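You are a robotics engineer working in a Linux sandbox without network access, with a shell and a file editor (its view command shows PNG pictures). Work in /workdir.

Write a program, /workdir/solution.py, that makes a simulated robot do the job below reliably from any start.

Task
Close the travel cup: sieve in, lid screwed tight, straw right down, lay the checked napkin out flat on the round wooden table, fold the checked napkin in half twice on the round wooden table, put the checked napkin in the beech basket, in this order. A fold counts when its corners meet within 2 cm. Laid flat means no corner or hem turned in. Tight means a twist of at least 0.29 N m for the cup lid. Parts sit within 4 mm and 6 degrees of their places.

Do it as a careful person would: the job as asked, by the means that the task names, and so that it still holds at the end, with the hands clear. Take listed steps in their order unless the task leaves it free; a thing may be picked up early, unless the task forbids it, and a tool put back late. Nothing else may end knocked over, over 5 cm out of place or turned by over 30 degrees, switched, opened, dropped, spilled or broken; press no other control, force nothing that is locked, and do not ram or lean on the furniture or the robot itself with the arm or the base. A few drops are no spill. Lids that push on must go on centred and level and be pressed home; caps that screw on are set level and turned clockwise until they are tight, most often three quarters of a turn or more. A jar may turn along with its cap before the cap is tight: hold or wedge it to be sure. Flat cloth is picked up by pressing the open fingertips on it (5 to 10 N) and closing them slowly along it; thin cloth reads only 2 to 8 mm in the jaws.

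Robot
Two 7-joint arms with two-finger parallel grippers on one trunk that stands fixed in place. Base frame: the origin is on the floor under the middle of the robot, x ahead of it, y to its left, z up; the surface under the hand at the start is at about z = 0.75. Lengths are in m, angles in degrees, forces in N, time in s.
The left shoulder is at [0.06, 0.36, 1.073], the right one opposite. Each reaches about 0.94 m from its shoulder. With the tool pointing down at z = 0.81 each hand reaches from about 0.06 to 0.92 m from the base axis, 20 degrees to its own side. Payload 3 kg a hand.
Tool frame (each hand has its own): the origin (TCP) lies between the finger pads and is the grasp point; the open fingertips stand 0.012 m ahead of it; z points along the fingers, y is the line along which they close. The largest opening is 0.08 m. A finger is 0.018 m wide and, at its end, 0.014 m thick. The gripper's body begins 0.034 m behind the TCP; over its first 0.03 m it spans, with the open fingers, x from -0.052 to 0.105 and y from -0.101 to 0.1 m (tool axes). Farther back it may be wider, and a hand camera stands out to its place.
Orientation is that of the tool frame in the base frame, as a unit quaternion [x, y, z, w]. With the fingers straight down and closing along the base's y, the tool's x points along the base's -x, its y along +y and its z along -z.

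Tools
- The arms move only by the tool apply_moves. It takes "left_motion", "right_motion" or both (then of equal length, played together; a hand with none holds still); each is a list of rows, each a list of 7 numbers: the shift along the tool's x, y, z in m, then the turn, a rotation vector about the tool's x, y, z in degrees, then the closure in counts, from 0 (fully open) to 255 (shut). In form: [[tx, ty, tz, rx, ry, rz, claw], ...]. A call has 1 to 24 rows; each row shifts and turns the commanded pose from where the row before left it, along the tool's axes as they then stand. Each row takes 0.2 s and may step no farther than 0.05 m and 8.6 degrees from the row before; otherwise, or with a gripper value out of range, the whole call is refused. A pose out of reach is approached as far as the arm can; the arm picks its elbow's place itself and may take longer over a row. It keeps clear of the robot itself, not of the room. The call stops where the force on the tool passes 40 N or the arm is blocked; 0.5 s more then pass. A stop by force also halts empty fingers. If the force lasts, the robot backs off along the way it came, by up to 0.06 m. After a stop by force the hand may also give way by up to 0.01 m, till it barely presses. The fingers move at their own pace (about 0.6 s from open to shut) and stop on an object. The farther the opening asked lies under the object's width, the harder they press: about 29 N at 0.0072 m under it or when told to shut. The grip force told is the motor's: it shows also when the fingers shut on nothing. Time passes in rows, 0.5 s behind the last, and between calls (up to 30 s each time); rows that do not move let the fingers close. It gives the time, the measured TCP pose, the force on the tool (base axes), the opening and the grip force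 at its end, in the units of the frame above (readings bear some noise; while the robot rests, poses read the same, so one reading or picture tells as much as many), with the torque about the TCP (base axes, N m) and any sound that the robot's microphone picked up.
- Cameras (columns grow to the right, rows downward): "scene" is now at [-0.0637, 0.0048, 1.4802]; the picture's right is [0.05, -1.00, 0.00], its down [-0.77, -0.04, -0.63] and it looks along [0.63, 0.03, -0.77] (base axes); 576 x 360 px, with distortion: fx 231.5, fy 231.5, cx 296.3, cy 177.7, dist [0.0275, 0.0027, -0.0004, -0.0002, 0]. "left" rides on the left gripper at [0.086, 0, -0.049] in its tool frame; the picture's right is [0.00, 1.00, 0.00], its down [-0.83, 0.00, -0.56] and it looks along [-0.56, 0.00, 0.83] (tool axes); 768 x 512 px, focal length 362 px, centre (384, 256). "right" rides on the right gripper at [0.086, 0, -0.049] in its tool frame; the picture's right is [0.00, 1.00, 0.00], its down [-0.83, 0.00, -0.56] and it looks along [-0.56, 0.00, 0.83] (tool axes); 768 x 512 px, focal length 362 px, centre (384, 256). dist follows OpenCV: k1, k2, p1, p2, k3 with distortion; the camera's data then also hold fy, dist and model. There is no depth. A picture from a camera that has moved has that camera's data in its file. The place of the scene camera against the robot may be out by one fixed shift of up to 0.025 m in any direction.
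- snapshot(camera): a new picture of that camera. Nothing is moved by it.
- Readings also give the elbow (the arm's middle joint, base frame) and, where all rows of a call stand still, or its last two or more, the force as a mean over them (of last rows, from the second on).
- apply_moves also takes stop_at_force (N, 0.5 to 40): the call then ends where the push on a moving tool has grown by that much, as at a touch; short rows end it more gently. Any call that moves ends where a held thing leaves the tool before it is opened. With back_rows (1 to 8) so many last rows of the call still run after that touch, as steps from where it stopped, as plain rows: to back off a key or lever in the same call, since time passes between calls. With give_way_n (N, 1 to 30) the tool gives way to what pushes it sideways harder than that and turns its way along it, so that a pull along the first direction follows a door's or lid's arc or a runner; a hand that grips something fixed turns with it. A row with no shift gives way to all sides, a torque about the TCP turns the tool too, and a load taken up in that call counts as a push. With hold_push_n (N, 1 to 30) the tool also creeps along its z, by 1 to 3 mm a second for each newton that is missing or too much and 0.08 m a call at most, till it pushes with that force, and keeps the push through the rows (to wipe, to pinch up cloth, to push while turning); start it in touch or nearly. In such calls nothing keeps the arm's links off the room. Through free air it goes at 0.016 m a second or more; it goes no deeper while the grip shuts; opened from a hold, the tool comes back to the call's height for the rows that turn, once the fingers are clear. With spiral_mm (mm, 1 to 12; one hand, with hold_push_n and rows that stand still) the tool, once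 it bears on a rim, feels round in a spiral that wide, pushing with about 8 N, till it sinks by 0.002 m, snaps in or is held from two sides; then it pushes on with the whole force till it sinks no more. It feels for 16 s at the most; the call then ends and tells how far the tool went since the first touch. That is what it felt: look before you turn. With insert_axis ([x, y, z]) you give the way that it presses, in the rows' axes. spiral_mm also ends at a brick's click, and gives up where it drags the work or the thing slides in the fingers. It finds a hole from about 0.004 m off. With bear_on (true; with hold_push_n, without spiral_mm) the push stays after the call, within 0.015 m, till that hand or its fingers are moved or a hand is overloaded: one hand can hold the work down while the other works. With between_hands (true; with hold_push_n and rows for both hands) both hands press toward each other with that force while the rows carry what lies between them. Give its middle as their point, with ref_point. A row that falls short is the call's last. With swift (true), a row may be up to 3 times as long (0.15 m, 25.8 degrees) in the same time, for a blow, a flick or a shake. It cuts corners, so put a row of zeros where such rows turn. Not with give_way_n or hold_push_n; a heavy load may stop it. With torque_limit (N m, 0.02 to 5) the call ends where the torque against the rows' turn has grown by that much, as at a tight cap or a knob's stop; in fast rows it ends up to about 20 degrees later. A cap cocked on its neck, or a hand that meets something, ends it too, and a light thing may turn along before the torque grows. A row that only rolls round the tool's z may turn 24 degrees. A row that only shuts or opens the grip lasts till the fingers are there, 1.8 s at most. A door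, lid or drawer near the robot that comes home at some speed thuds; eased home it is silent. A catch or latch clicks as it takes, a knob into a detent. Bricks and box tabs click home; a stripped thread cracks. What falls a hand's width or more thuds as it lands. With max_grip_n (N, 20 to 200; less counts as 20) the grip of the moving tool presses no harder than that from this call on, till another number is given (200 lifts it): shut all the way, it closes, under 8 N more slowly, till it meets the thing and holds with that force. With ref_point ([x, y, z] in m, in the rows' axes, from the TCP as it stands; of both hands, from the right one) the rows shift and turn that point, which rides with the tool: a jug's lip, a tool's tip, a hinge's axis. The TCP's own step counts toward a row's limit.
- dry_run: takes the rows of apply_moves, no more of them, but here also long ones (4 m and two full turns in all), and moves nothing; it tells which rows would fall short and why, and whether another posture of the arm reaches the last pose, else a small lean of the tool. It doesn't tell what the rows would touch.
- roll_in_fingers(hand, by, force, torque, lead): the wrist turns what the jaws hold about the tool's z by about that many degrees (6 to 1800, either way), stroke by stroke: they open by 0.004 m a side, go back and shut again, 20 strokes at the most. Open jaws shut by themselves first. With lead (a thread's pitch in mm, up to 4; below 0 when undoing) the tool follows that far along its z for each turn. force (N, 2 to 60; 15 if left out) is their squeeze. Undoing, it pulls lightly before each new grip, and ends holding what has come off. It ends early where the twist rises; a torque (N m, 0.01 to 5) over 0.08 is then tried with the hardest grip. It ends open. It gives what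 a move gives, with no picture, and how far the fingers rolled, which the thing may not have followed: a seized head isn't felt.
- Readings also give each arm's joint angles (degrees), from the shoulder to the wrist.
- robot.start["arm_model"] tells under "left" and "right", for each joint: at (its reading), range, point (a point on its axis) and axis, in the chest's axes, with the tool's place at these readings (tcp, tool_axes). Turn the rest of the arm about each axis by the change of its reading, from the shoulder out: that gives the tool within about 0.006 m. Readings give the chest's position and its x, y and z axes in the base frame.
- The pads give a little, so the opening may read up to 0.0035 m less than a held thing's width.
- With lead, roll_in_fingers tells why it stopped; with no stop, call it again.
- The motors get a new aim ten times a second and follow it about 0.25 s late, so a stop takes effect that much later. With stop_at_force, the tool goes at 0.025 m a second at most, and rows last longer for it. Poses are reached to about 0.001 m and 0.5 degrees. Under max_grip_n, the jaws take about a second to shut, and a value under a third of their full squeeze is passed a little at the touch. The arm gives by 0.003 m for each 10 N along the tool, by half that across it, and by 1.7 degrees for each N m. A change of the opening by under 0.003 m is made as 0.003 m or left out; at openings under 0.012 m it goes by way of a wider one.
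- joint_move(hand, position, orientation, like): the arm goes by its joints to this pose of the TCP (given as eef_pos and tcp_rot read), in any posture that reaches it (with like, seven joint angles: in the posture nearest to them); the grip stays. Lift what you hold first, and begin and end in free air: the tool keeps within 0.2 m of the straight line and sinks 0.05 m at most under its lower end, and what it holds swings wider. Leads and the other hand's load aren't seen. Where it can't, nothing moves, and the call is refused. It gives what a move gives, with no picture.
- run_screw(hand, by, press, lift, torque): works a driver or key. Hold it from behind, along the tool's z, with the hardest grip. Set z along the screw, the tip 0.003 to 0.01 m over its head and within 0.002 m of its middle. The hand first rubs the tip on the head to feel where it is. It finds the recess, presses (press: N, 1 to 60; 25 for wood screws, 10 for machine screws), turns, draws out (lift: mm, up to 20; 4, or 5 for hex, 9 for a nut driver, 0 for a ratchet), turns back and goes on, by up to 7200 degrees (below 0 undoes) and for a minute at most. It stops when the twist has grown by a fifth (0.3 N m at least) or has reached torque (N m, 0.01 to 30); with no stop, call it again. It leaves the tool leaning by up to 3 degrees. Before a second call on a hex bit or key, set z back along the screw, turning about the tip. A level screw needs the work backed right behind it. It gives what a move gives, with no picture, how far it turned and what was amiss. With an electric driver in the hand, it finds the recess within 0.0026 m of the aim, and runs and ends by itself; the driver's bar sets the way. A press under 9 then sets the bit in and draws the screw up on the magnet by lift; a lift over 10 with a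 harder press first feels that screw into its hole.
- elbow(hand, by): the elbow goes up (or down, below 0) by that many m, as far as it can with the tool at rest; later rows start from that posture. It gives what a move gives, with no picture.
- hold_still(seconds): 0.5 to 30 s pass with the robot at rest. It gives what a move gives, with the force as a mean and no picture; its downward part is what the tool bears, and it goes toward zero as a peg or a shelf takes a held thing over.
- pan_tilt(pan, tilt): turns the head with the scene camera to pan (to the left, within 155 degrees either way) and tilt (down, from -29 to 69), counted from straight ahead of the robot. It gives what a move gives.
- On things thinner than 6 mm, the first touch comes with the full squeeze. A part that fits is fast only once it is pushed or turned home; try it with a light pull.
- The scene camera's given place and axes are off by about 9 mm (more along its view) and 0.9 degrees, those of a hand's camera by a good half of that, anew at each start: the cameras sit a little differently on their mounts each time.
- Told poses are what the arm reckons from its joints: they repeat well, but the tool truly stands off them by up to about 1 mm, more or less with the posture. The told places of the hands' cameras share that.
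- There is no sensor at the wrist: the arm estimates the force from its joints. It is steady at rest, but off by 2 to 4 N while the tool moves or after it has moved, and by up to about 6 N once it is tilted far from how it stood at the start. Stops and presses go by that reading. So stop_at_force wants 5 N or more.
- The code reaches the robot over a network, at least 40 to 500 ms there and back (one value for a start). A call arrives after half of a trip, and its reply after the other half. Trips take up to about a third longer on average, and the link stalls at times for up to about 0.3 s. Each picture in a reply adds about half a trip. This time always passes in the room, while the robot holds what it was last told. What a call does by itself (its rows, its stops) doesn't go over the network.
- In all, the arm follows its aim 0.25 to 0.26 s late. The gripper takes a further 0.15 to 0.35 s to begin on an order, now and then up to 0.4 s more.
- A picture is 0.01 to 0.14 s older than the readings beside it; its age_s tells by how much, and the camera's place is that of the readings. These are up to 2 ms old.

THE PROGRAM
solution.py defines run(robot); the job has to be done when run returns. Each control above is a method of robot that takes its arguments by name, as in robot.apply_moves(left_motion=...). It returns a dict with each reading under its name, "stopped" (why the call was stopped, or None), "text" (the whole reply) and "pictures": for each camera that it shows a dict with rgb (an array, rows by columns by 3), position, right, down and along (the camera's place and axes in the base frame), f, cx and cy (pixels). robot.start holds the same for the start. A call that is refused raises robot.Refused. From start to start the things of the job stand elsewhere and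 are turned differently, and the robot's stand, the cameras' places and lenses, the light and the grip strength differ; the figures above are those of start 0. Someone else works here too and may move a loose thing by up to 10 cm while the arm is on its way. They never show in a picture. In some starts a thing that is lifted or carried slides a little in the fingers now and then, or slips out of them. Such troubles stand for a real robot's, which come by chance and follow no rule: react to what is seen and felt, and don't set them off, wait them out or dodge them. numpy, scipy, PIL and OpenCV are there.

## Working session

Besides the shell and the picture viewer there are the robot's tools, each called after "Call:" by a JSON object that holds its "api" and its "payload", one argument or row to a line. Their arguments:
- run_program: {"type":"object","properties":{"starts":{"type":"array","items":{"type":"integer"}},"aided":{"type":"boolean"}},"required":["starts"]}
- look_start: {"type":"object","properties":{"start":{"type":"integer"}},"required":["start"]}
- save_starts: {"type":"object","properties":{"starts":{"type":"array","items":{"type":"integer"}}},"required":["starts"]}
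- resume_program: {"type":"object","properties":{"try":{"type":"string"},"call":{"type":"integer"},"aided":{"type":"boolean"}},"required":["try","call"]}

Start 0 reads:
time: 0.0
left_eef_pos: [0.5548, 0.2017, 1.0997]
left_tcp_rot: [0.0, 1.0, 0.0, 0.0]
left_force: [0.0, 0.0, 0.0]
left_ft_torque: [0.0, 0.0, 0.0]
left_width: 0.08
left_grasp_force: 0.1
left_joint angles: [11.0, -6.0, 6.5, 121.2, 0.8, 64.8, 17.2]
left_elbow: [0.1061, 0.3421, 1.3961]
right_eef_pos: [0.5017, -0.2425, 1.1429]
right_tcp_rot: [0.0, 1.0, 0.0, 0.0]
right_force: [0.0, 0.0, 0.0]
right_ft_torque: [0.0, 0.0, 0.0]
right_width: 0.08
right_grasp_force: 0.1
right_joint angles: [5.4, -18.5, 8.5, 127.5, 2.8, 70.8, 12.6]
right_elbow: [0.036, -0.3501, 1.3989]
chest position: [-0.0001, 0.0002, 1.073]
chest axes: [[1.0, -0.0002, 0.0], [0.0002, 1.0, 0.0], [0.0, 0.0, 1.0]]
head pan, tilt: [2.7, 50.6]
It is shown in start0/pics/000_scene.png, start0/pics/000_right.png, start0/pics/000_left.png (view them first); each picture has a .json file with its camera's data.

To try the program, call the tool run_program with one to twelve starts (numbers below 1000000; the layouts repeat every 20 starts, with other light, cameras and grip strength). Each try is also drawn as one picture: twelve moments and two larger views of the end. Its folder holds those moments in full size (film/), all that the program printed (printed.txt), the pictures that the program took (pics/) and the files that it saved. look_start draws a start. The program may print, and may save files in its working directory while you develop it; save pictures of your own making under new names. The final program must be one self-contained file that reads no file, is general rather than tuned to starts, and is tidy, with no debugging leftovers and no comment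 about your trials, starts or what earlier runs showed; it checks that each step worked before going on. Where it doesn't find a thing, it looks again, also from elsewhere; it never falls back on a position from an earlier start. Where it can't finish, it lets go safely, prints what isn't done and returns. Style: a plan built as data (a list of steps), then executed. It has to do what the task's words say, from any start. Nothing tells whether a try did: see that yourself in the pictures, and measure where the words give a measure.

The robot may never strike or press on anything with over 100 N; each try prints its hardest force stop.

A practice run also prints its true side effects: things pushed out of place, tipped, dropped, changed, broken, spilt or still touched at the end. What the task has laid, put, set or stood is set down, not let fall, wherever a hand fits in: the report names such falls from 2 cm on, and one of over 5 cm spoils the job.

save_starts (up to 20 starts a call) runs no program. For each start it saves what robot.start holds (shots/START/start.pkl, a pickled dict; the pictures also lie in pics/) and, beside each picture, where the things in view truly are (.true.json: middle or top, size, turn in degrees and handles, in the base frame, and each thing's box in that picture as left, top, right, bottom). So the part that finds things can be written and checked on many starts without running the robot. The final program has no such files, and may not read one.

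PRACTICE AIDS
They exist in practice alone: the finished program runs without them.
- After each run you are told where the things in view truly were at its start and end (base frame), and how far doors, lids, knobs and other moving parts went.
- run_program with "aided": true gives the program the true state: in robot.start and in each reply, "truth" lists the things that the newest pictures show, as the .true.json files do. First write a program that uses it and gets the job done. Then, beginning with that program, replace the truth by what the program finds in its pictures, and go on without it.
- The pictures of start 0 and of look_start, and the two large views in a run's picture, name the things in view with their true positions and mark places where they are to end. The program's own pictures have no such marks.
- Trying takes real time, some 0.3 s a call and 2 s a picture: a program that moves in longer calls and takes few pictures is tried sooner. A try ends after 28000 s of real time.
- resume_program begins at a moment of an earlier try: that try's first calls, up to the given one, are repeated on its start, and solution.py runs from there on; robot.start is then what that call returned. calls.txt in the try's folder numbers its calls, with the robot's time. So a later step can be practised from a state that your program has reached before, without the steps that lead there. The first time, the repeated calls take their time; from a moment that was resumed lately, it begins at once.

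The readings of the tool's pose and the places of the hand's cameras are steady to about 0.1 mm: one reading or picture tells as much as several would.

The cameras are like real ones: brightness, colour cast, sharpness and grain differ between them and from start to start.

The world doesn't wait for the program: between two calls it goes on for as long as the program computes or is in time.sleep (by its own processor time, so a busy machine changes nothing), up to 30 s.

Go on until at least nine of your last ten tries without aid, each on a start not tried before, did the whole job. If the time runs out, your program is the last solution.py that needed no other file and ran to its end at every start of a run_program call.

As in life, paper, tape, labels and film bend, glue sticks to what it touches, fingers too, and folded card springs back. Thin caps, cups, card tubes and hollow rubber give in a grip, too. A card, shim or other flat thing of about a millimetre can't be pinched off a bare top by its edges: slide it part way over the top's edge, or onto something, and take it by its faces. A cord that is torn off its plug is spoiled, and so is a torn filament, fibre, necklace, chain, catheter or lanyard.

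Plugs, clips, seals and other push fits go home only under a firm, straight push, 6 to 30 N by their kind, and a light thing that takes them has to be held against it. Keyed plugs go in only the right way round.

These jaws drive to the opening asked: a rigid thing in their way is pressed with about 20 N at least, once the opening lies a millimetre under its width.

```bash
cd /workdir; ls -laR . | head -50; cat start0/pics/*.json; nproc; free -g; python3 -V; pip list 2>/dev/null
```

```text
.:
total 16
drwxr-xr-x  4 agent agent 4096 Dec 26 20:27 .
drwxr-xr-x 22 root  root  4096 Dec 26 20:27 ..
drwxr-xr-x  2 agent agent 4096 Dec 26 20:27 pics
drwxr-xr-x  3 agent agent 4096 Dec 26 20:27 start0

./pics:
total 8
drwxr-xr-x 2 agent agent 4096 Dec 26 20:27 .
drwxr-xr-x 4 agent agent 4096 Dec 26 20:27 ..

./start0:
total 12
drwxr-xr-x 3 agent agent 4096 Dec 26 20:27 .
drwxr-xr-x 4 agent agent 4096 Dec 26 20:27 ..
drwxr-xr-x 2 agent agent 4096 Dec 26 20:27 pics

./start0/pics:
total 1548
drwxr-xr-x 2 agent agent   4096 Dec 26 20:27 .
drwxr-xr-x 3 agent agent   4096 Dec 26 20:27 ..
-rw-r--r-- 1 agent agent    195 Jan  1  1970 000_left.json
-rw-r--r-- 1 agent agent 623209 Jan  1  1970 000_left.png
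-rw-r--r-- 1 agent agent    193 Jan  1  1970 000_right.json
-rw-r--r-- 1 agent agent 633792 Jan  1  1970 000_right.png
-rw-r--r-- 1 agent agent    276 Jan  1  1970 000_scene.json
-rw-r--r-- 1 agent agent 302500 Jan  1  1970 000_scene.png
{"position": [0.4688, 0.2018, 1.1486], "right": [0.0003, 1.0, -0.0021], "down": [0.8269, 0.001, 0.5623], "along": [0.5623, -0.0019, -0.8269], "f": 362.5, "cx": 384.0, "cy": 256.0, "age_s": 0.106}{"position": [0.4151, -0.2425, 1.192], "right": [0.0004, 1.0, -0.0025], "down": [0.827, 0.001, 0.5623], "along": [0.5623, -0.0023, -0.827], "f": 362.5, "cx": 384.0, "cy": 256.0, "age_s": 0.121}{"position": [-0.0637, 0.0048, 1.4802], "right": [0.0473, -0.9989, 0.0], "down": [-0.7719, -0.0366, -0.6346], "along": [0.6339, 0.03, -0.7728], "f": 231.5, "cx": 296.3, "cy": 177.7, "fy": 231.5, "dist": [0.0275, 0.0027, -0.0004, -0.0002, 0], "model": "radial", "age_s": 0.133}2
               total        used        free      shared  buff/cache   available
Mem:               3           0           3           0           0           3
Swap:              0           0           0
Python 3.13.15
```

View /workdir/start0/pics/000_scene.png

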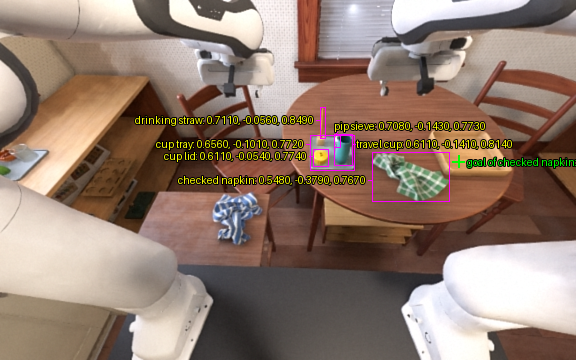

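View /workdir/start0/pics/000_right.png

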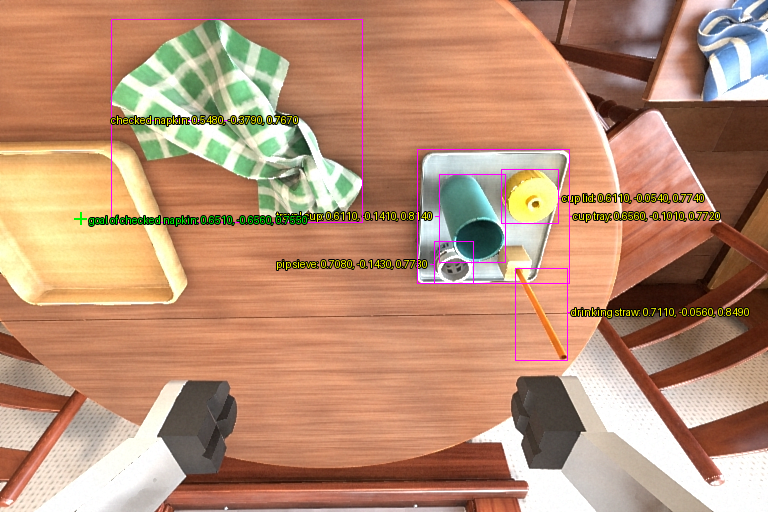

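View /workdir/start0/pics/000_left.png

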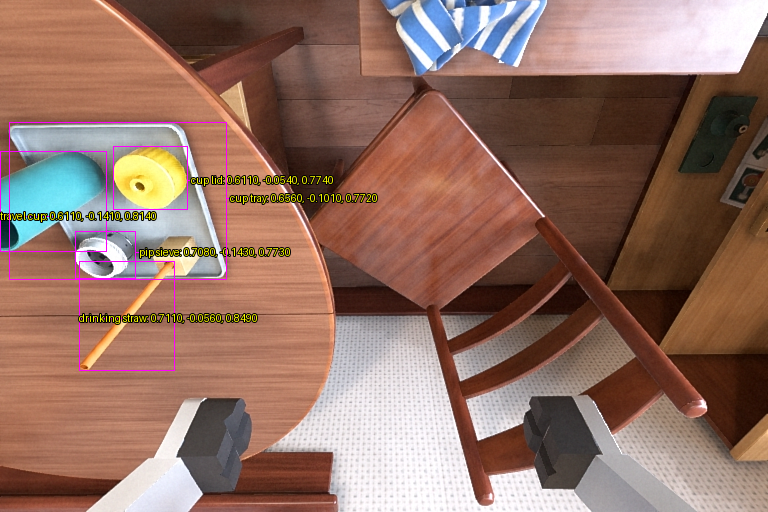

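Call:
{"api": "save_starts", "payload": {
  "starts": [0,1,2,3,4,5,6,7,8,9,10,11,12,13,14,15,16,17,18,19]
}}

```text
shots/0: start.pkl, pics/000_scene.true.json, pics/000_right.true.json, pics/000_left.true.json
shots/1: start.pkl, pics/000_scene.true.json, pics/000_right.true.json, pics/000_left.true.json
shots/2: start.pkl, pics/000_scene.true.json, pics/000_right.true.json, pics/000_left.true.json
shots/3: start.pkl, pics/000_scene.true.json, pics/000_right.true.json, pics/000_left.true.json
shots/4: start.pkl, pics/000_scene.true.json, pics/000_right.true.json, pics/000_left.true.json
shots/5: start.pkl, pics/000_scene.true.json, pics/000_right.true.json, pics/000_left.true.json
shots/6: start.pkl, pics/000_scene.true.json, pics/000_right.true.json, pics/000_left.true.json
shots/7: start.pkl, pics/000_scene.true.json, pics/000_right.true.json, pics/000_left.true.json
shots/8: start.pkl, pics/000_scene.true.json, pics/000_right.true.json, pics/000_left.true.json
shots/9: start.pkl, pics/000_scene.true.json, pics/000_right.true.json, pics/000_left.true.json
shots/10: start.pkl, pics/000_scene.true.json, pics/000_right.true.json, pics/000_left.true.json
shots/11: start.pkl, pics/000_scene.true.json, pics/000_right.true.json, pics/000_left.true.json
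shots/12: start.pkl, pics/000_scene.true.json, pics/000_right.true.json, pics/000_left.true.json
shots/13: start.pkl, pics/000_scene.true.json, pics/000_right.true.json, pics/000_left.true.json
shots/14: start.pkl, pics/000_scene.true.json, pics/000_right.true.json, pics/000_left.true.json
shots/15: start.pkl, pics/000_scene.true.json, pics/000_right.true.json, pics/000_left.true.json
shots/16: start.pkl, pics/000_scene.true.json, pics/000_right.true.json, pics/000_left.true.json
shots/17: start.pkl, pics/000_scene.true.json, pics/000_right.true.json, pics/000_left.true.json
shots/18: start.pkl, pics/000_scene.true.json, pics/000_right.true.json, pics/000_left.true.json
shots/19: start.pkl, pics/000_scene.true.json, pics/000_right.true.json, pics/000_left.true.json
```

```bash
cd /workdir; ls shots/0 shots/0/pics; cat shots/0/pics/000_scene.true.json; echo; python3 -c "
import pickle
d=pickle.load(open('shots/0/start.pkl','rb'))
for k,v in d.items():
    if k=='pictures':
        for c,p in v.items(): print(c,{a:(b.shape if a=='rgb' else b) for a,b in p.items()})
    else: print(k,repr(v))
import cv2,scipy,numpy,PIL
print(cv2.__version__,scipy.__version__,numpy.__version__)
"; python3 -c "import matplotlib" ; python3 -c "import skimage"; python3 -c "import numba"; python3 -c "import torch"; which gcc g++ cc
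```

```text
shots/0:
pics
start.pkl

shots/0/pics:
000_left.json
000_left.png
000_left.true.json
000_right.json
000_right.png
000_right.true.json
000_scene.json
000_scene.png
000_scene.true.json
{"time_s": 0.0, "things": [{"name": "travel cup", "centre": [0.611, -0.141, 0.814], "size": [0.054, 0.053, 0.12], "yaw": -90.0, "tilt": 0, "foot_top_z": [0.754, 0.874], "box": [334, 134, 352, 165]}, {"name": "pip sieve", "centre": [0.708, -0.143, 0.773], "size": [0.054, 0.054, 0.039], "yaw": -90.0, "tilt": 0, "foot_top_z": [0.754, 0.793], "box": [334, 135, 340, 147]}, {"name": "drinking straw", "centre": [0.711, -0.056, 0.849], "size": [0.008, 0.008, 0.19], "yaw": -90.0, "tilt": 0, "foot_top_z": [0.754, 0.944], "box": [320, 107, 325, 138]}, {"name": "cup lid", "centre": [0.611, -0.054, 0.774], "size": [0.061, 0.061, 0.04], "yaw": -90.0, "tilt": 0, "foot_top_z": [0.754, 0.794], "box": [313, 149, 328, 166]}, {"name": "checked napkin", "centre": [0.548, -0.379, 0.767], "corners": [[0.65, -0.32, 0.752], [0.589, -0.266, 0.764], [0.416, -0.409, 0.751], [0.563, -0.534, 0.751]], "top_z": 0.801, "own_corners": [[0.65, -0.32, 0.752], [0.642, -0.41, 0.751], [0.563, -0.534, 0.751], [0.457, -0.339, 0.752]], "lies_open": 0.32, "box": [372, 152, 449, 201]}, {"name": "round wooden table", "top": [0.833, -0.381, 0.75], "size": [0.96, 0.96], "yaw": -90.0}, {"name": "beech basket inside", "top": [0.651, -0.656, 0.755], "size": [0.22, 0.22], "yaw": -90.0}, {"name": "cup tray", "centre": [0.656, -0.101, 0.772], "size": [0.18, 0.2, 0.044], "yaw": -90.0, "tilt": 0, "foot_top_z": [0.75, 0.794], "box": [310, 135, 354, 170]}]}
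stopped None
text 'time: 0.0\nleft_eef_pos: [0.5548, 0.2017, 1.0997]\nleft_tcp_rot: [0.0, 1.0, 0.0, 0.0]\nleft_force: [0.0, 0.0, 0.0]\nleft_ft_torque: [0.0, 0.0, 0.0]\nleft_width: 0.08\nleft_grasp_force: 0.1\nleft_joint angles: [11.0, -6.0, 6.5, 121.2, 0.8, 64.8, 17.2]\nleft_elbow: [0.1061, 0.3421, 1.3961]\nright_eef_pos: [0.5017, -0.2425, 1.1429]\nright_tcp_rot: [0.0, 1.0, 0.0, 0.0]\nright_force: [0.0, 0.0, 0.0]\nright_ft_torque: [0.0, 0.0, 0.0]\nright_width: 0.08\nright_grasp_force: 0.1\nright_joint angles: [5.4, -18.5, 8.5, 127.5, 2.8, 70.8, 12.6]\nright_elbow: [0.036, -0.3501, 1.3989]\nchest position: [-0.0001, 0.0002, 1.073]\nchest axes: [[1.0, -0.0002, 0.0], [0.0002, 1.0, 0.0], [0.0, 0.0, 1.0]]\nhead pan, tilt: [2.7, 50.6]'
time 0.0
left_eef_pos [0.5548, 0.2017, 1.0997]
left_tcp_rot [0.0, 1.0, 0.0, 0.0]
left_force [0.0, 0.0, 0.0]
left_ft_torque [0.0, 0.0, 0.0]
left_width 0.08
left_grasp_force 0.1
left_joint angles [11.0, -6.0, 6.5, 121.2, 0.8, 64.8, 17.2]
left_elbow [0.1061, 0.3421, 1.3961]
right_eef_pos [0.5017, -0.2425, 1.1429]
right_tcp_rot [0.0, 1.0, 0.0, 0.0]
right_force [0.0, 0.0, 0.0]
right_ft_torque [0.0, 0.0, 0.0]
right_width 0.08
right_grasp_force 0.1
right_joint angles [5.4, -18.5, 8.5, 127.5, 2.8, 70.8, 12.6]
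right_elbow [0.036, -0.3501, 1.3989]
chest position [-0.0001, 0.0002, 1.073]
chest axes [[1.0, -0.0002, 0.0], [0.0002, 1.0, 0.0], [0.0, 0.0, 1.0]]
head pan, tilt [2.7, 50.6]
scene {'position': array([-0.0637,  0.0048,  1.4802]), 'right': array([ 0.0473, -0.9989,  0.    ]), 'down': array([-0.7719, -0.0366, -0.6346]), 'along': array([ 0.6339,  0.03  , -0.7728]), 'f': 231.5, 'cx': 296.3, 'cy': 177.7, 'fy': 231.5, 'dist': array([ 0.0275,  0.0027, -0.0004, -0.0002,  0.    ]), 'model': 'radial', 'age_s': 0.133, 'rgb': (360, 576, 3)}
right {'position': array([ 0.4151, -0.2425,  1.192 ]), 'right': array([ 4.0e-04,  1.0e+00, -2.5e-03]), 'down': array([0.827 , 0.001 , 0.5623]), 'along': array([ 0.5623, -0.0023, -0.827 ]), 'f': 362.5, 'cx': 384.0, 'cy': 256.0, 'age_s': 0.121, 'rgb': (512, 768, 3)}
left {'position': array([0.4688, 0.2018, 1.1486]), 'right': array([ 3.0e-04,  1.0e+00, -2.1e-03]), 'down': array([0.8269, 0.001 , 0.5623]), 'along': array([ 0.5623, -0.0019, -0.8269]), 'f': 362.5, 'cx': 384.0, 'cy': 256.0, 'age_s': 0.106, 'rgb': (512, 768, 3)}
arm_model {'left': {'at': [10.97, -6.04, 6.54, 121.24, 0.75, 64.76, 17.15], 'range': [[-164.0, 164.0], [-99.0, 99.0], [-164.0, 164.0], [6.0, 174.0], [-164.0, 164.0], [-33.0, 179.0], [-209.0, 119.0]], 'point': [[0.06, 0.36, 0.0], [0.06, 0.36, 0.0], [0.0274, 0.3663, 0.3142], [0.1056, 0.3416, 0.3229], [0.4708, 0.2278, 0.2337], [0.4708, 0.2278, 0.2337], [0.5549, 0.2018, 0.1267]], 'axis': [[0.0, 0.0, -1.0], [0.1903, 0.9817, 0.0], [0.1032, -0.02, -0.9945], [0.3002, 0.9538, 0.012], [-0.8643, 0.2667, 0.4265], [0.2949, 0.9555, 0.0001], [0.0, -0.0001, 1.0]], 'slides': [False, False, False, False, False, False, False], 'tcp': [0.5549, 0.2018, 0.0267], 'tool_axes': [[-1.0, 0.0, 0.0], [0.0, 1.0, 0.0001], [0.0, 0.0001, -1.0]]}, 'right': {'at': [5.41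, -18.47, 8.49, 127.53, 2.83, 70.8, 12.55], 'range': [[-164.0, 164.0], [-99.0, 99.0], [-164.0, 164.0], [6.0, 174.0], [-164.0, 164.0], [-33.0, 179.0], [-209.0, 119.0]], 'point': [[0.06, -0.36, 0.0], [0.06, -0.36, 0.0], [-0.0397, -0.3694, 0.2997], [0.0362, -0.35, 0.3256], [0.4158, -0.2614, 0.2769], [0.4158, -0.2614, 0.2769], [0.5016, -0.2424, 0.1699]], 'axis': [[0.0, 0.0, 1.0], [-0.0942, 0.9956, 0.0], [-0.3154, -0.0298, 0.9485], [-0.2327, 0.9714, -0.0468], [0.9217, 0.2049, -0.3294], [-0.2171, 0.9762, -0.0002], [-0.0004, -0.0003, -1.0]], 'slides': [False, False, False, False, False, False, False], 'tcp': [0.5016, -0.2424, 0.0699], 'tool_axes': [[-1.0, 0.0002, 0.0004], [0.0002, 1.0, -0.0003], [-0.0004, -0.0003, -1.0]]}}
4.12.0 1.16.1 2.3.5Traceback (most recent call last):
  File "<string>", line 1, in <module>
    import matplotlib
ModuleNotFoundError: No module named 'matplotlib'
Traceback (most recent call last):
  File "<string>", line 1, in <module>
    import skimage
ModuleNotFoundError: No module named 'skimage'
Traceback (most recent call last):
  File "<string>", line 1, in <module>
    import numba
ModuleNotFoundError: No module named 'numba'
Traceback (most recent call last):
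  File "<string>", line 1, in <module>
    import torch
ModuleNotFoundError: No module named 'torch'
which: no gcc in (/usr/local/sbin:/usr/local/bin:/usr/sbin:/usr/bin:/sbin:/bin)
which: no g++ in (/usr/local/sbin:/usr/local/bin:/usr/sbin:/usr/bin:/sbin:/bin)
which: no cc in (/usr/local/sbin:/usr/local/bin:/usr/sbin:/usr/bin:/sbin:/bin)
```

```bash
cd /workdir; mkdir -p tmp tools; cat > tools/montage.py <<'E'
import sys,cv2,numpy as np
def montage(files,out,cols,scale=1.0,labels=None):
    ims=[]
    for i,f in enumerate(files):
        im=cv2.imread(f) if isinstance(f,str) else f.copy()
        if scale!=1: im=cv2.resize(im,None,fx=scale,fy=scale,interpolation=cv2.INTER_AREA if scale<1 else cv2.INTER_CUBIC)
        lab=labels[i] if labels else (f[-28:] if isinstance(f,str) else str(i))
        cv2.putText(im,lab,(4,14),0,0.45,(0,0,0),3);cv2.putText(im,lab,(4,14),0,0.45,(0,255,255),1)
        ims.append(im)
    h=max(i.shape[0] for i in ims);w=max(i.shape[1] for i in ims)
    rows=(len(ims)+cols-1)//cols
    M=np.zeros((rows*h,cols*w,3),np.uint8)
    for k,im in enumerate(ims):
        M[k//cols*h:k//cols*h+im.shape[0],k%cols*w:k%cols*w+im.shape[1]]=im
    cv2.imwrite(out,M)
if __name__=='__main__':
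    montage(sys.argv[4:],sys.argv[1],int(sys.argv[2]),float(sys.argv[3]))
E
python3 tools/montage.py tmp/a.png 3 1 $(for i in 0 1 2 3 4 5 6 7 8 9 10 11; do echo shots/$i/pics/000_scene.png; done); python3 tools/montage.py tmp/b.png 3 1 $(for i in 12 13 14 15 16 17 18 19; do echo shots/$i/pics/000_scene.png; done)
```

```text
(no output)
```

View /workdir/tmp/a.png

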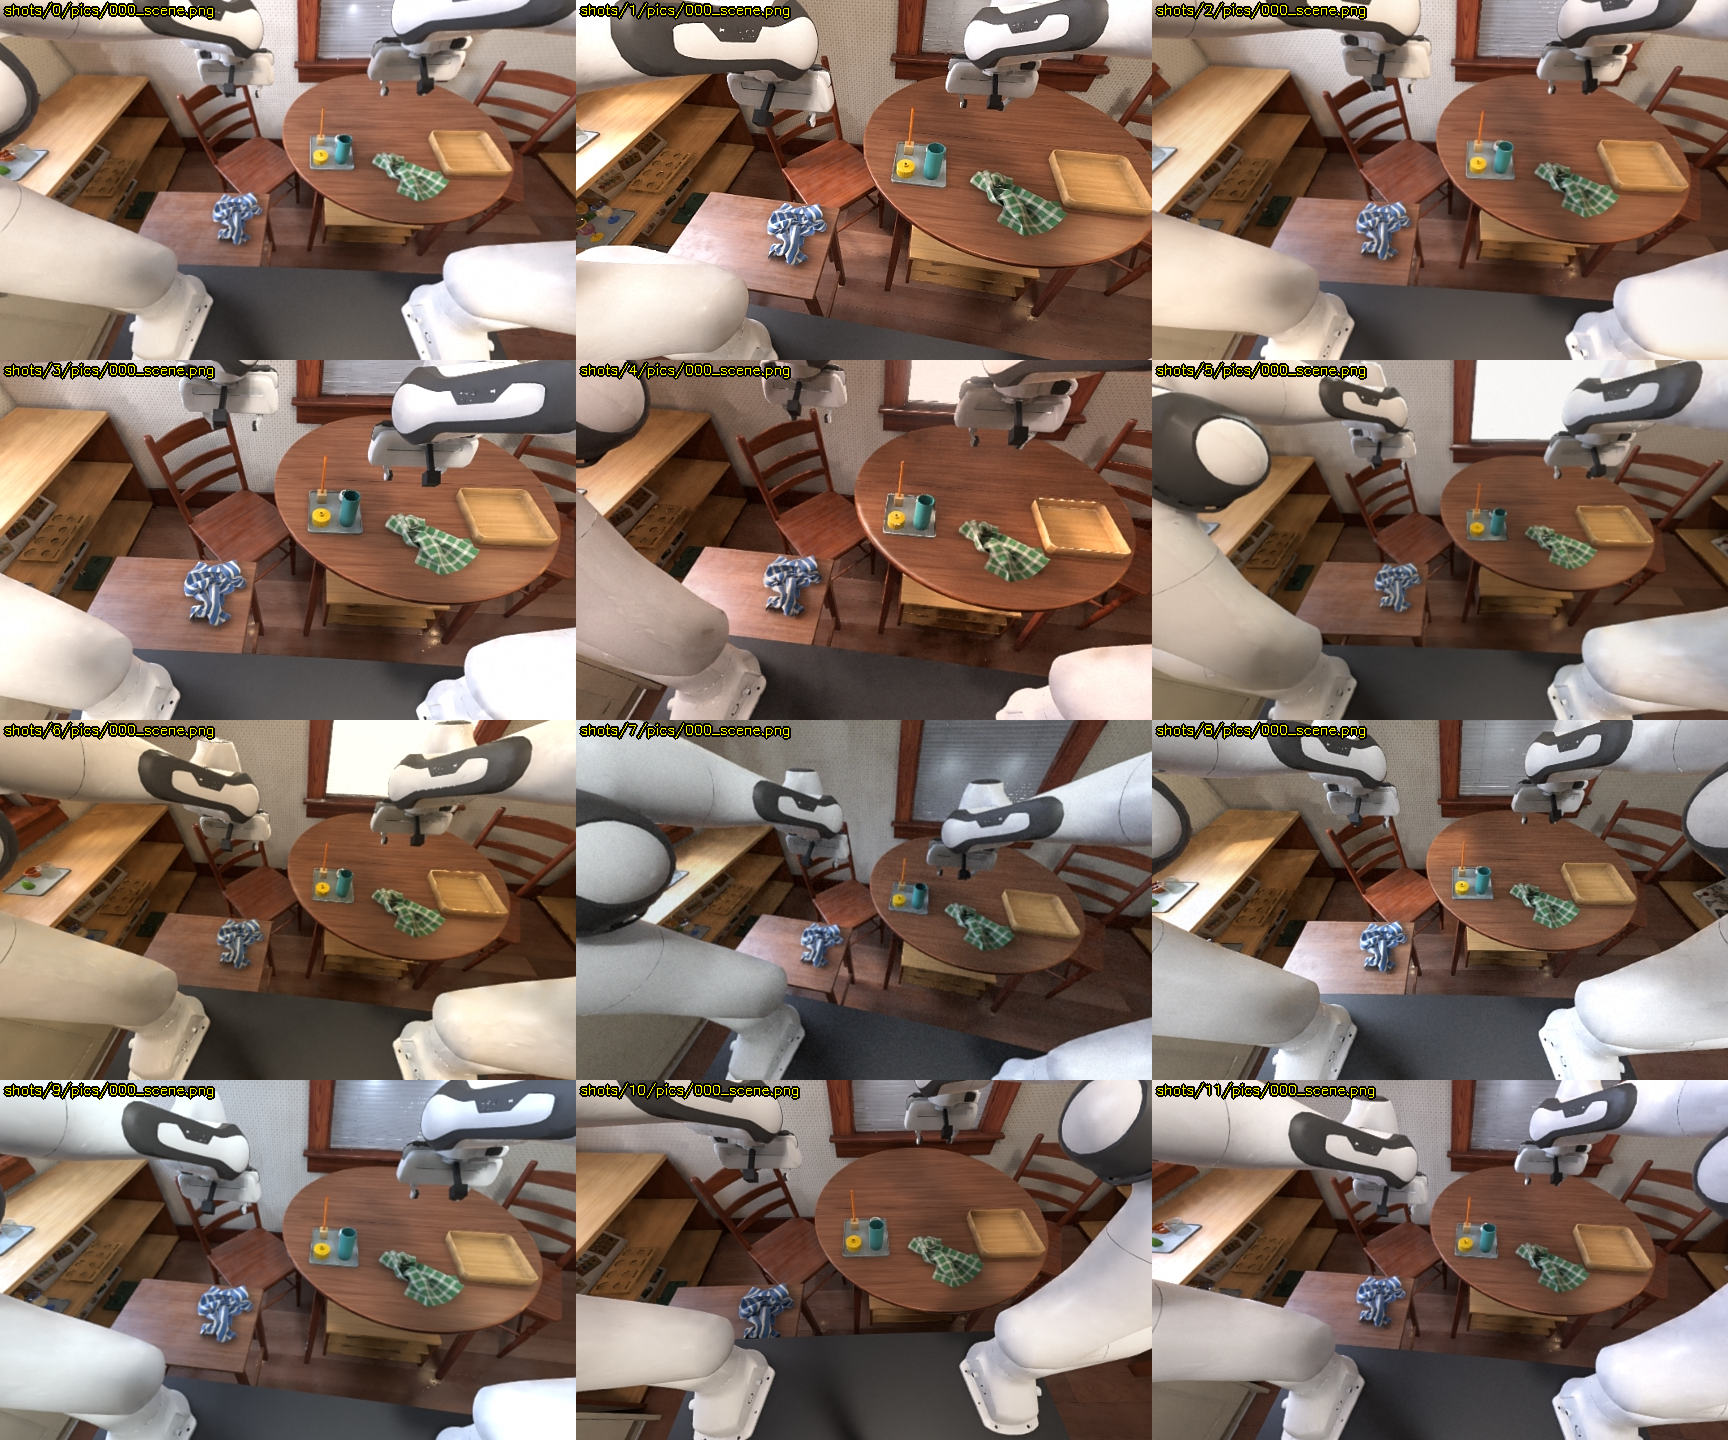

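View /workdir/tmp/b.png

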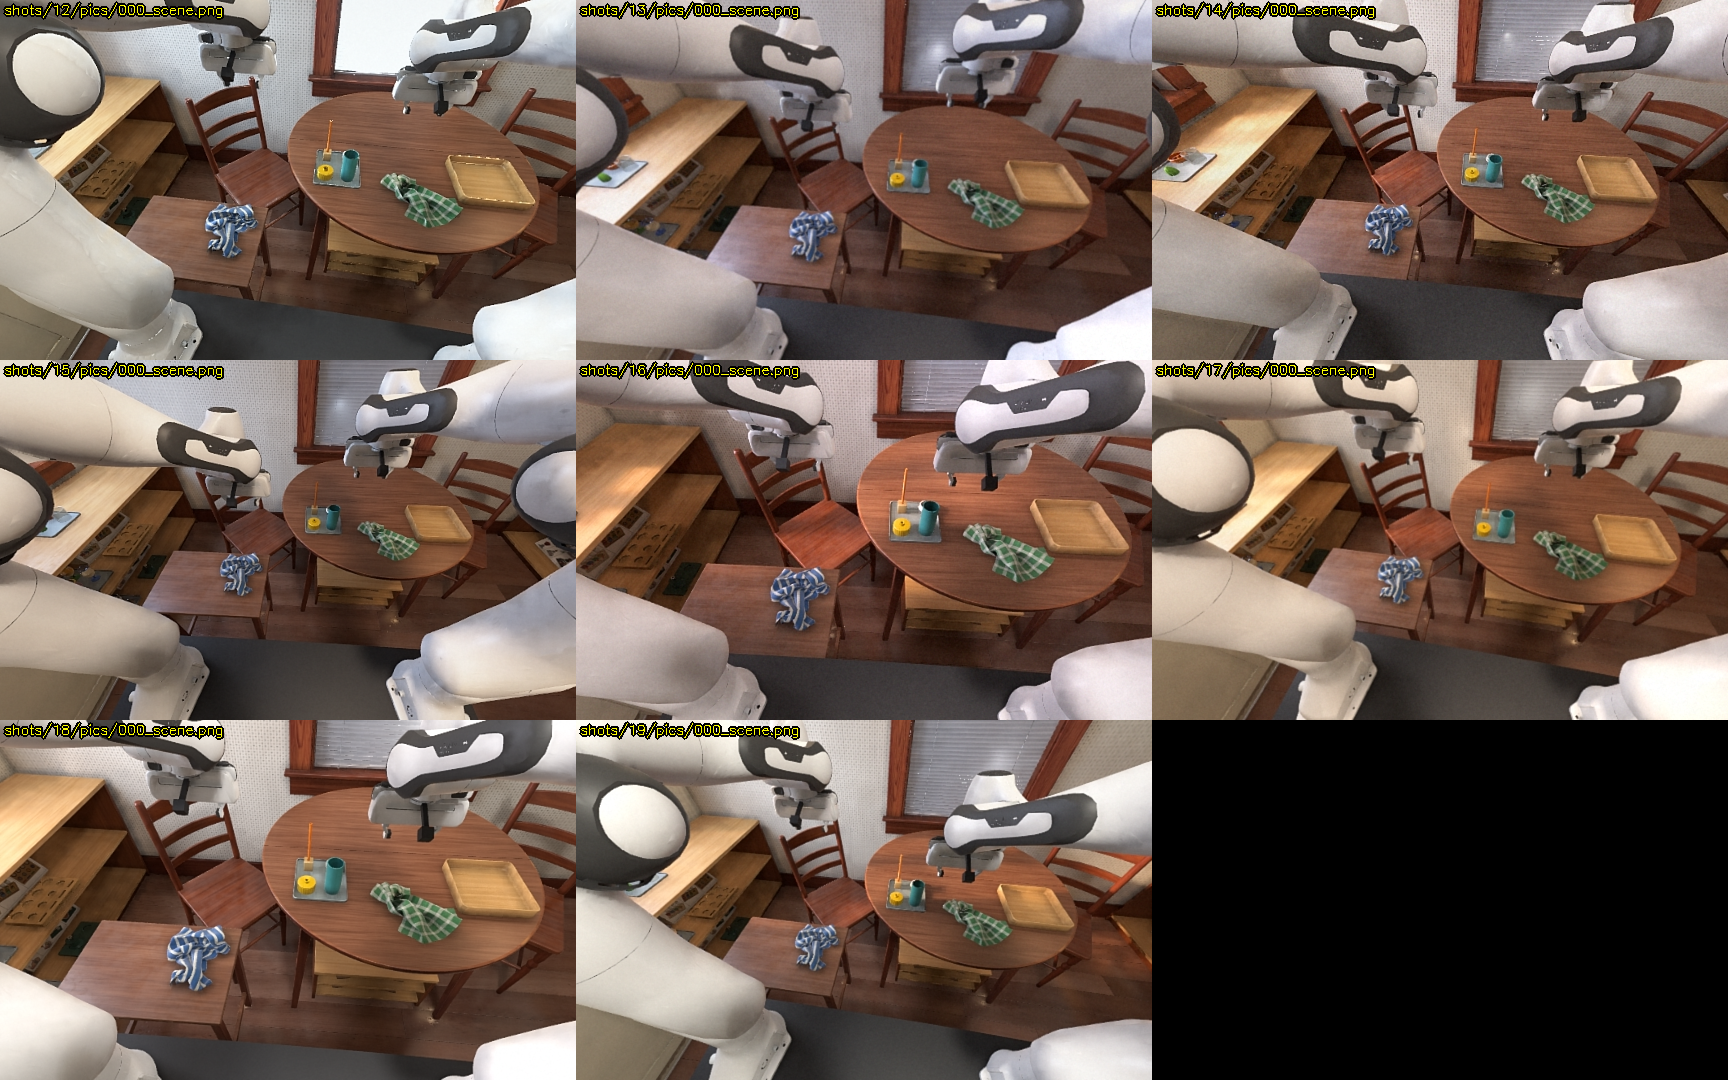

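```bash
cd /workdir; python3 -c "
import json,pickle
for s in range(20):
    T={}
    for c in ['scene','left','right']:
        for t in json.load(open(f'shots/{s}/pics/000_{c}.true.json'))['things']: T[t['name']]=t
    d=pickle.load(open(f'shots/{s}/start.pkl','rb'))
    print(s,d['left_eef_pos'],d['right_eef_pos'],d['head pan, tilt'],d['chest position'])
    for n,t in T.items():
        if 'own_corners' in t: print('   nap',n,t['centre'],t['top_z'],t['lies_open'])
        else: print('   ',n[-8:],t.get('centre',t.get('top')),t['size'],t['yaw'])
" | head -190
```

```text
0 [0.5548, 0.2017, 1.0997] [0.5017, -0.2425, 1.1429] [2.7, 50.6] [-0.0001, 0.0002, 1.073]
    avel cup [0.611, -0.141, 0.814] [0.054, 0.053, 0.12] -90.0
    ip sieve [0.708, -0.143, 0.773] [0.054, 0.054, 0.039] -90.0
    ng straw [0.711, -0.056, 0.849] [0.008, 0.008, 0.19] -90.0
    cup lid [0.611, -0.054, 0.774] [0.061, 0.061, 0.04] -90.0
   nap checked napkin [0.548, -0.379, 0.767] 0.801 0.32
    en table [0.833, -0.381, 0.75] [0.96, 0.96] -90.0
    t inside [0.651, -0.656, 0.755] [0.22, 0.22] -90.0
    cup tray [0.656, -0.101, 0.772] [0.18, 0.2, 0.044] -90.0
1 [0.4359, 0.2972, 1.1111] [0.6408, -0.1326, 1.0528] [9.8, 46.8] [0.0, -0.0, 1.073]
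    avel cup [0.661, -0.041, 0.814] [0.054, 0.053, 0.12] -90.0
    ip sieve [0.758, -0.043, 0.773] [0.054, 0.054, 0.039] -90.0
    ng straw [0.761, 0.044, 0.849] [0.008, 0.008, 0.19] -90.0
    cup lid [0.661, 0.046, 0.774] [0.061, 0.061, 0.04] -90.0
   nap checked napkin [0.598, -0.279, 0.767] 0.801 0.32
    en table [0.883, -0.281, 0.75] [0.96, 0.96] -90.0
    t inside [0.701, -0.556, 0.755] [0.22, 0.22] -90.0
    cup tray [0.706, -0.001, 0.772] [0.18, 0.2, 0.044] -90.0
2 [0.5278, 0.1977, 1.1366] [0.6095, -0.2776, 1.1] [3.7, 50.1] [0.0001, -0.0001, 1.0731]
    avel cup [0.611, -0.141, 0.814] [0.054, 0.053, 0.12] -90.0
    ip sieve [0.708, -0.143, 0.773] [0.054, 0.054, 0.039] -90.0
    ng straw [0.711, -0.056, 0.849] [0.008, 0.008, 0.19] -90.0
    cup lid [0.611, -0.054, 0.774] [0.061, 0.061, 0.04] -90.0
   nap checked napkin [0.548, -0.379, 0.767] 0.801 0.32
    en table [0.833, -0.381, 0.75] [0.96, 0.96] -90.0
    t inside [0.651, -0.656, 0.755] [0.22, 0.22] -90.0
    cup tray [0.656, -0.101, 0.772] [0.18, 0.2, 0.044] -90.0
3 [0.5493, 0.1664, 1.1362] [0.4591, -0.2297, 1.0795] [2.9, 50.3] [0.0001, 0.0001, 1.0729]
    avel cup [0.611, -0.141, 0.814] [0.054, 0.053, 0.12] -90.0
    ip sieve [0.708, -0.143, 0.773] [0.054, 0.054, 0.039] -90.0
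    ng straw [0.711, -0.056, 0.849] [0.008, 0.008, 0.19] -90.0
    cup lid [0.611, -0.054, 0.774] [0.061, 0.061, 0.04] -90.0
   nap checked napkin [0.548, -0.379, 0.767] 0.801 0.32
    en table [0.833, -0.381, 0.75] [0.96, 0.96] -90.0
    t inside [0.651, -0.656, 0.755] [0.22, 0.22] -90.0
    cup tray [0.656, -0.101, 0.772] [0.18, 0.2, 0.044] -90.0
4 [0.6294, 0.2492, 1.1153] [0.5124, -0.2043, 1.1489] [7.3, 49.4] [-0.0001, 0.0001, 1.0729]
    avel cup [0.611, -0.091, 0.814] [0.054, 0.053, 0.12] -90.0
    ip sieve [0.708, -0.093, 0.773] [0.054, 0.054, 0.039] -90.0
    ng straw [0.711, -0.006, 0.849] [0.008, 0.008, 0.19] -90.0
    cup lid [0.611, -0.004, 0.774] [0.061, 0.061, 0.04] -90.0
   nap checked napkin [0.548, -0.329, 0.767] 0.801 0.32
    en table [0.833, -0.331, 0.75] [0.96, 0.96] -90.0
    t inside [0.651, -0.606, 0.755] [0.22, 0.22] -90.0
5 [0.6533, 0.2335, 1.0863] [0.5539, -0.3594, 1.1198] [1.3, 47.3] [0.0, 0.0, 1.0731]
    avel cup [0.661, -0.191, 0.814] [0.054, 0.053, 0.12] -90.0
    ip sieve [0.758, -0.193, 0.773] [0.054, 0.054, 0.039] -90.0
    ng straw [0.761, -0.106, 0.849] [0.008, 0.008, 0.19] -90.0
    cup lid [0.661, -0.104, 0.774] [0.061, 0.061, 0.04] -90.0
   nap checked napkin [0.598, -0.429, 0.767] 0.801 0.32
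    en table [0.883, -0.431, 0.75] [0.96, 0.96] -90.0
    t inside [0.701, -0.706, 0.755] [0.22, 0.22] -90.0
6 [0.5137, 0.2335, 1.0562] [0.5452, -0.2646, 1.0863] [5.3, 49.2] [0.0001, -0.0001, 1.073]
    avel cup [0.611, -0.141, 0.814] [0.054, 0.053, 0.12] -90.0
    ip sieve [0.708, -0.143, 0.773] [0.054, 0.054, 0.039] -90.0
    ng straw [0.711, -0.056, 0.849] [0.008, 0.008, 0.19] -90.0
    cup lid [0.611, -0.054, 0.774] [0.061, 0.061, 0.04] -90.0
   nap checked napkin [0.548, -0.379, 0.767] 0.801 0.32
    en table [0.833, -0.381, 0.75] [0.96, 0.96] -90.0
    t inside [0.651, -0.656, 0.755] [0.22, 0.22] -90.0
    cup tray [0.656, -0.101, 0.772] [0.18, 0.2, 0.044] -90.0
7 [0.5022, 0.3212, 1.067] [0.5493, -0.1349, 1.0472] [11.3, 44.8] [0.0001, -0.0001, 1.073]
    avel cup [0.661, -0.041, 0.814] [0.054, 0.053, 0.12] -90.0
    ip sieve [0.758, -0.043, 0.773] [0.054, 0.054, 0.039] -90.0
    ng straw [0.761, 0.044, 0.849] [0.008, 0.008, 0.19] -90.0
    cup lid [0.661, 0.046, 0.774] [0.061, 0.061, 0.04] -90.0
   nap checked napkin [0.598, -0.279, 0.767] 0.801 0.32
    en table [0.883, -0.281, 0.75] [0.96, 0.96] -90.0
    t inside [0.701, -0.556, 0.755] [0.22, 0.22] -90.0
    cup tray [0.706, -0.001, 0.772] [0.18, 0.2, 0.044] -90.0
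8 [0.591, 0.2593, 1.0991] [0.6272, -0.2975, 1.0953] [0.9, 50.2] [0.0001, 0.0, 1.0729]
    avel cup [0.611, -0.141, 0.814] [0.054, 0.053, 0.12] -90.0
    ip sieve [0.708, -0.143, 0.773] [0.054, 0.054, 0.039] -90.0
    ng straw [0.711, -0.056, 0.849] [0.008, 0.008, 0.19] -90.0
    cup lid [0.611, -0.054, 0.774] [0.061, 0.061, 0.04] -90.0
   nap checked napkin [0.548, -0.379, 0.767] 0.801 0.32
    en table [0.833, -0.381, 0.75] [0.96, 0.96] -90.0
    t inside [0.651, -0.656, 0.755] [0.22, 0.22] -90.0
    cup tray [0.656, -0.101, 0.772] [0.18, 0.2, 0.044] -90.0
9 [0.509, 0.2694, 1.0578] [0.5261, -0.2616, 1.1275] [7.3, 46.0] [-0.0, 0.0001, 1.0729]
    avel cup [0.661, -0.091, 0.814] [0.054, 0.053, 0.12] -90.0
    ip sieve [0.758, -0.093, 0.773] [0.054, 0.054, 0.039] -90.0
    ng straw [0.761, -0.006, 0.849] [0.008, 0.008, 0.19] -90.0
    cup lid [0.661, -0.004, 0.774] [0.061, 0.061, 0.04] -90.0
   nap checked napkin [0.598, -0.329, 0.767] 0.801 0.32
    en table [0.883, -0.331, 0.75] [0.96, 0.96] -90.0
    t inside [0.701, -0.606, 0.755] [0.22, 0.22] -90.0
10 [0.5123, 0.2653, 1.0749] [0.6607, -0.2283, 1.0982] [-0.6, 53.9] [0.0001, 0.0001, 1.0731]
    avel cup [0.511, -0.041, 0.814] [0.054, 0.053, 0.12] -90.0
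    ip sieve [0.608, -0.043, 0.773] [0.054, 0.054, 0.039] -90.0
    ng straw [0.611, 0.044, 0.849] [0.008, 0.008, 0.19] -90.0
    cup lid [0.511, 0.046, 0.774] [0.061, 0.061, 0.04] -90.0
   nap checked napkin [0.448, -0.279, 0.767] 0.801 0.32
    en table [0.733, -0.281, 0.75] [0.96, 0.96] -90.0
    t inside [0.551, -0.556, 0.755] [0.22, 0.22] -90.0
    cup tray [0.556, -0.001, 0.772] [0.18, 0.2, 0.044] -90.0
11 [0.4705, 0.2194, 1.0524] [0.6366, -0.2395, 1.0705] [6.1, 49.7] [0.0001, -0.0, 1.073]
    avel cup [0.611, -0.091, 0.814] [0.054, 0.053, 0.12] -90.0
    ip sieve [0.708, -0.093, 0.773] [0.054, 0.054, 0.039] -90.0
    ng straw [0.711, -0.006, 0.849] [0.008, 0.008, 0.19] -90.0
    cup lid [0.611, -0.004, 0.774] [0.061, 0.061, 0.04] -90.0
   nap checked napkin [0.548, -0.329, 0.767] 0.801 0.32
    en table [0.833, -0.331, 0.75] [0.96, 0.96] -90.0
    t inside [0.651, -0.606, 0.755] [0.22, 0.22] -90.0
    cup tray [0.656, -0.051, 0.772] [0.18, 0.2, 0.044] -90.0
12 [0.6115, 0.2613, 1.1453] [0.6429, -0.2674, 1.0812] [8.2, 46.2] [0.0, 0.0001, 1.073]
    avel cup [0.661, -0.091, 0.814] [0.054, 0.053, 0.12] -90.0
    ip sieve [0.758, -0.093, 0.773] [0.054, 0.054, 0.039] -90.0
    ng straw [0.761, -0.006, 0.849] [0.008, 0.008, 0.19] -90.0
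    cup lid [0.661, -0.004, 0.774] [0.061, 0.061, 0.04] -90.0
   nap checked napkin [0.598, -0.329, 0.767] 0.801 0.32
    en table [0.883, -0.331, 0.75] [0.96, 0.96] -90.0
    t inside [0.701, -0.606, 0.755] [0.22, 0.22] -90.0
    cup tray [0.706, -0.051, 0.772] [0.18, 0.2, 0.044] -90.0
13 [0.5555, 0.2516, 1.0877] [0.6506, -0.1916, 1.1398] [7.0, 45.6] [-0.0002, -0.0001, 1.0732]
    avel cup [0.661, -0.091, 0.814] [0.054, 0.053, 0.12] -90.0
    ip sieve [0.758, -0.093, 0.773] [0.054, 0.054, 0.039] -90.0
    ng straw [0.761, -0.006, 0.849] [0.008, 0.008, 0.19] -90.0
    cup lid [0.661, -0.004, 0.774] [0.061, 0.061, 0.04] -90.0
   nap checked napkin [0.598, -0.329, 0.767] 0.801 0.32
    en table [0.883, -0.331, 0.75] [0.96, 0.96] -90.0
    t inside [0.701, -0.606, 0.755] [0.22, 0.22] -90.0
    cup tray [0.706, -0.051, 0.772] [0.18, 0.2, 0.044] -90.0
14 [0.5399, 0.1786, 1.1119] [0.5942, -0.3082, 1.0893] [5.0, 48.5] [0.0, 0.0001, 1.073]
    avel cup [0.611, -0.141, 0.814] [0.054, 0.053, 0.12] -90.0
    ip sieve [0.708, -0.143, 0.773] [0.054, 0.054, 0.039] -90.0
    ng straw [0.711, -0.056, 0.849] [0.008, 0.008, 0.19] -90.0
    cup lid [0.611, -0.054, 0.774] [0.061, 0.061, 0.04] -90.0
   nap checked napkin [0.548, -0.379, 0.767] 0.801 0.32
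    en table [0.833, -0.381, 0.75] [0.96, 0.96] -90.0
    t inside [0.651, -0.656, 0.755] [0.22, 0.22] -90.0
    cup tray [0.656, -0.101, 0.772] [0.18, 0.2, 0.044] -90.0
15 [0.5135, 0.214, 1.0475] [0.6064, -0.2255, 1.1146] [2.1, 47.1] [-0.0001, 0.0001, 1.0728]
    avel cup [0.711, -0.141, 0.814] [0.054, 0.053, 0.12] -90.0
    ip sieve [0.808, -0.143, 0.773] [0.054, 0.054, 0.039] -90.0
    ng straw [0.811, -0.056, 0.849] [0.008, 0.008, 0.19] -90.0
    cup lid [0.711, -0.054, 0.774] [0.061, 0.061, 0.04] -90.0
   nap checked napkin [0.648, -0.379, 0.767] 0.801 0.32
    en table [0.933, -0.381, 0.75] [0.96, 0.96] -90.0
    t inside [0.751, -0.656, 0.755] [0.22, 0.22] -90.0
    cup tray [0.756, -0.101, 0.772] [0.18, 0.2, 0.044] -90.0
   nap blue striped towel [0.505, 0.299, 0.619] 0.661 0.25
16 [0.5473, 0.241, 1.0582] [0.4977, -0.2014, 1.0647] [3.6, 49.6] [-0.0, -0.0, 1.0729]
    avel cup [0.611, -0.141, 0.814] [0.054, 0.053, 0.12] -90.0
    ip sieve [0.708, -0.143, 0.773] [0.054, 0.054, 0.039] -90.0
    ng straw [0.711, -0.056, 0.849] [0.008, 0.008, 0.19] -90.0
    cup lid [0.611, -0.054, 0.774] [0.061, 0.061, 0.04] -90.0
   nap checked napkin [0.548, -0.379, 0.767] 0.801 0.32
    en table [0.833, -0.381, 0.75] [0.96, 0.96] -90.0
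    t inside [0.651, -0.656, 0.755] [0.22, 0.22] -90.0
    cup tray [0.656, -0.101, 0.772] [0.18, 0.2, 0.044] -90.0
17 [0.5563, 0.299, 1.1405] [0.62, -0.2248, 1.0972] [9.0, 47.2] [0.0, -0.0001, 1.073]
    avel cup [0.661, -0.091, 0.814] [0.054, 0.053, 0.12] -90.0
    ip sieve [0.758, -0.093, 0.773] [0.054, 0.054, 0.039] -90.0
    ng straw [0.761, -0.006, 0.849] [0.008, 0.008, 0.19] -90.0
    cup lid [0.661, -0.004, 0.774] [0.061, 0.061, 0.04] -90.0
   nap checked napkin [0.598, -0.329, 0.767] 0.801 0.32
    en table [0.883, -0.331, 0.75] [0.96, 0.96] -90.0
    t inside [0.701, -0.606, 0.755] [0.22, 0.22] -90.0
    cup tray [0.706, -0.051, 0.772] [0.18, 0.2, 0.044] -90.0
18 [0.5921, 0.268, 1.0777] [0.5573, -0.2372, 1.0668] [5.0, 48.0] [0.0001, -0.0, 1.0732]
    avel cup [0.661, -0.091, 0.814] [0.054, 0.053, 0.12] -90.0
    ip sieve [0.758, -0.093, 0.773] [0.054, 0.054, 0.039] -90.0
    ng straw [0.761, -0.006, 0.849] [0.008, 0.008, 0.19] -90.0
    cup lid [0.661, -0.004, 0.774] [0.061, 0.061, 0.04] -90.0
   nap checked napkin [0.598, -0.329, 0.767] 0.801 0.32
    en table [0.883, -0.331, 0.75] [0.96, 0.96] -90.0
    t inside [0.701, -0.606, 0.755] [0.22, 0.22] -90.0
    cup tray [0.706, -0.051, 0.772] [0.18, 0.2, 0.044] -90.0
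19 [0.606, 0.3148, 1.1337] [0.5073, -0.1773, 1.0639] [8.8, 46.0] [0.0001, 0.0001, 1.073]
    avel cup [0.661, -0.091, 0.814] [0.054, 0.053, 0.12] -90.0
    ip sieve [0.758, -0.093, 0.773] [0.054, 0.054, 0.039] -90.0
    ng straw [0.761, -0.006, 0.849] [0.008, 0.008, 0.19] -90.0
    cup lid [0.661, -0.004, 0.774] [0.061, 0.061, 0.04] -90.0
   nap checked napkin [0.598, -0.329, 0.767] 0.801 0.32
    en table [0.883, -0.331, 0.75] [0.96, 0.96] -90.0
    t inside [0.701, -0.606, 0.755] [0.22, 0.22] -90.0
    cup tray [0.706, -0.051, 0.772] [0.18, 0.2, 0.044] -90.0
```

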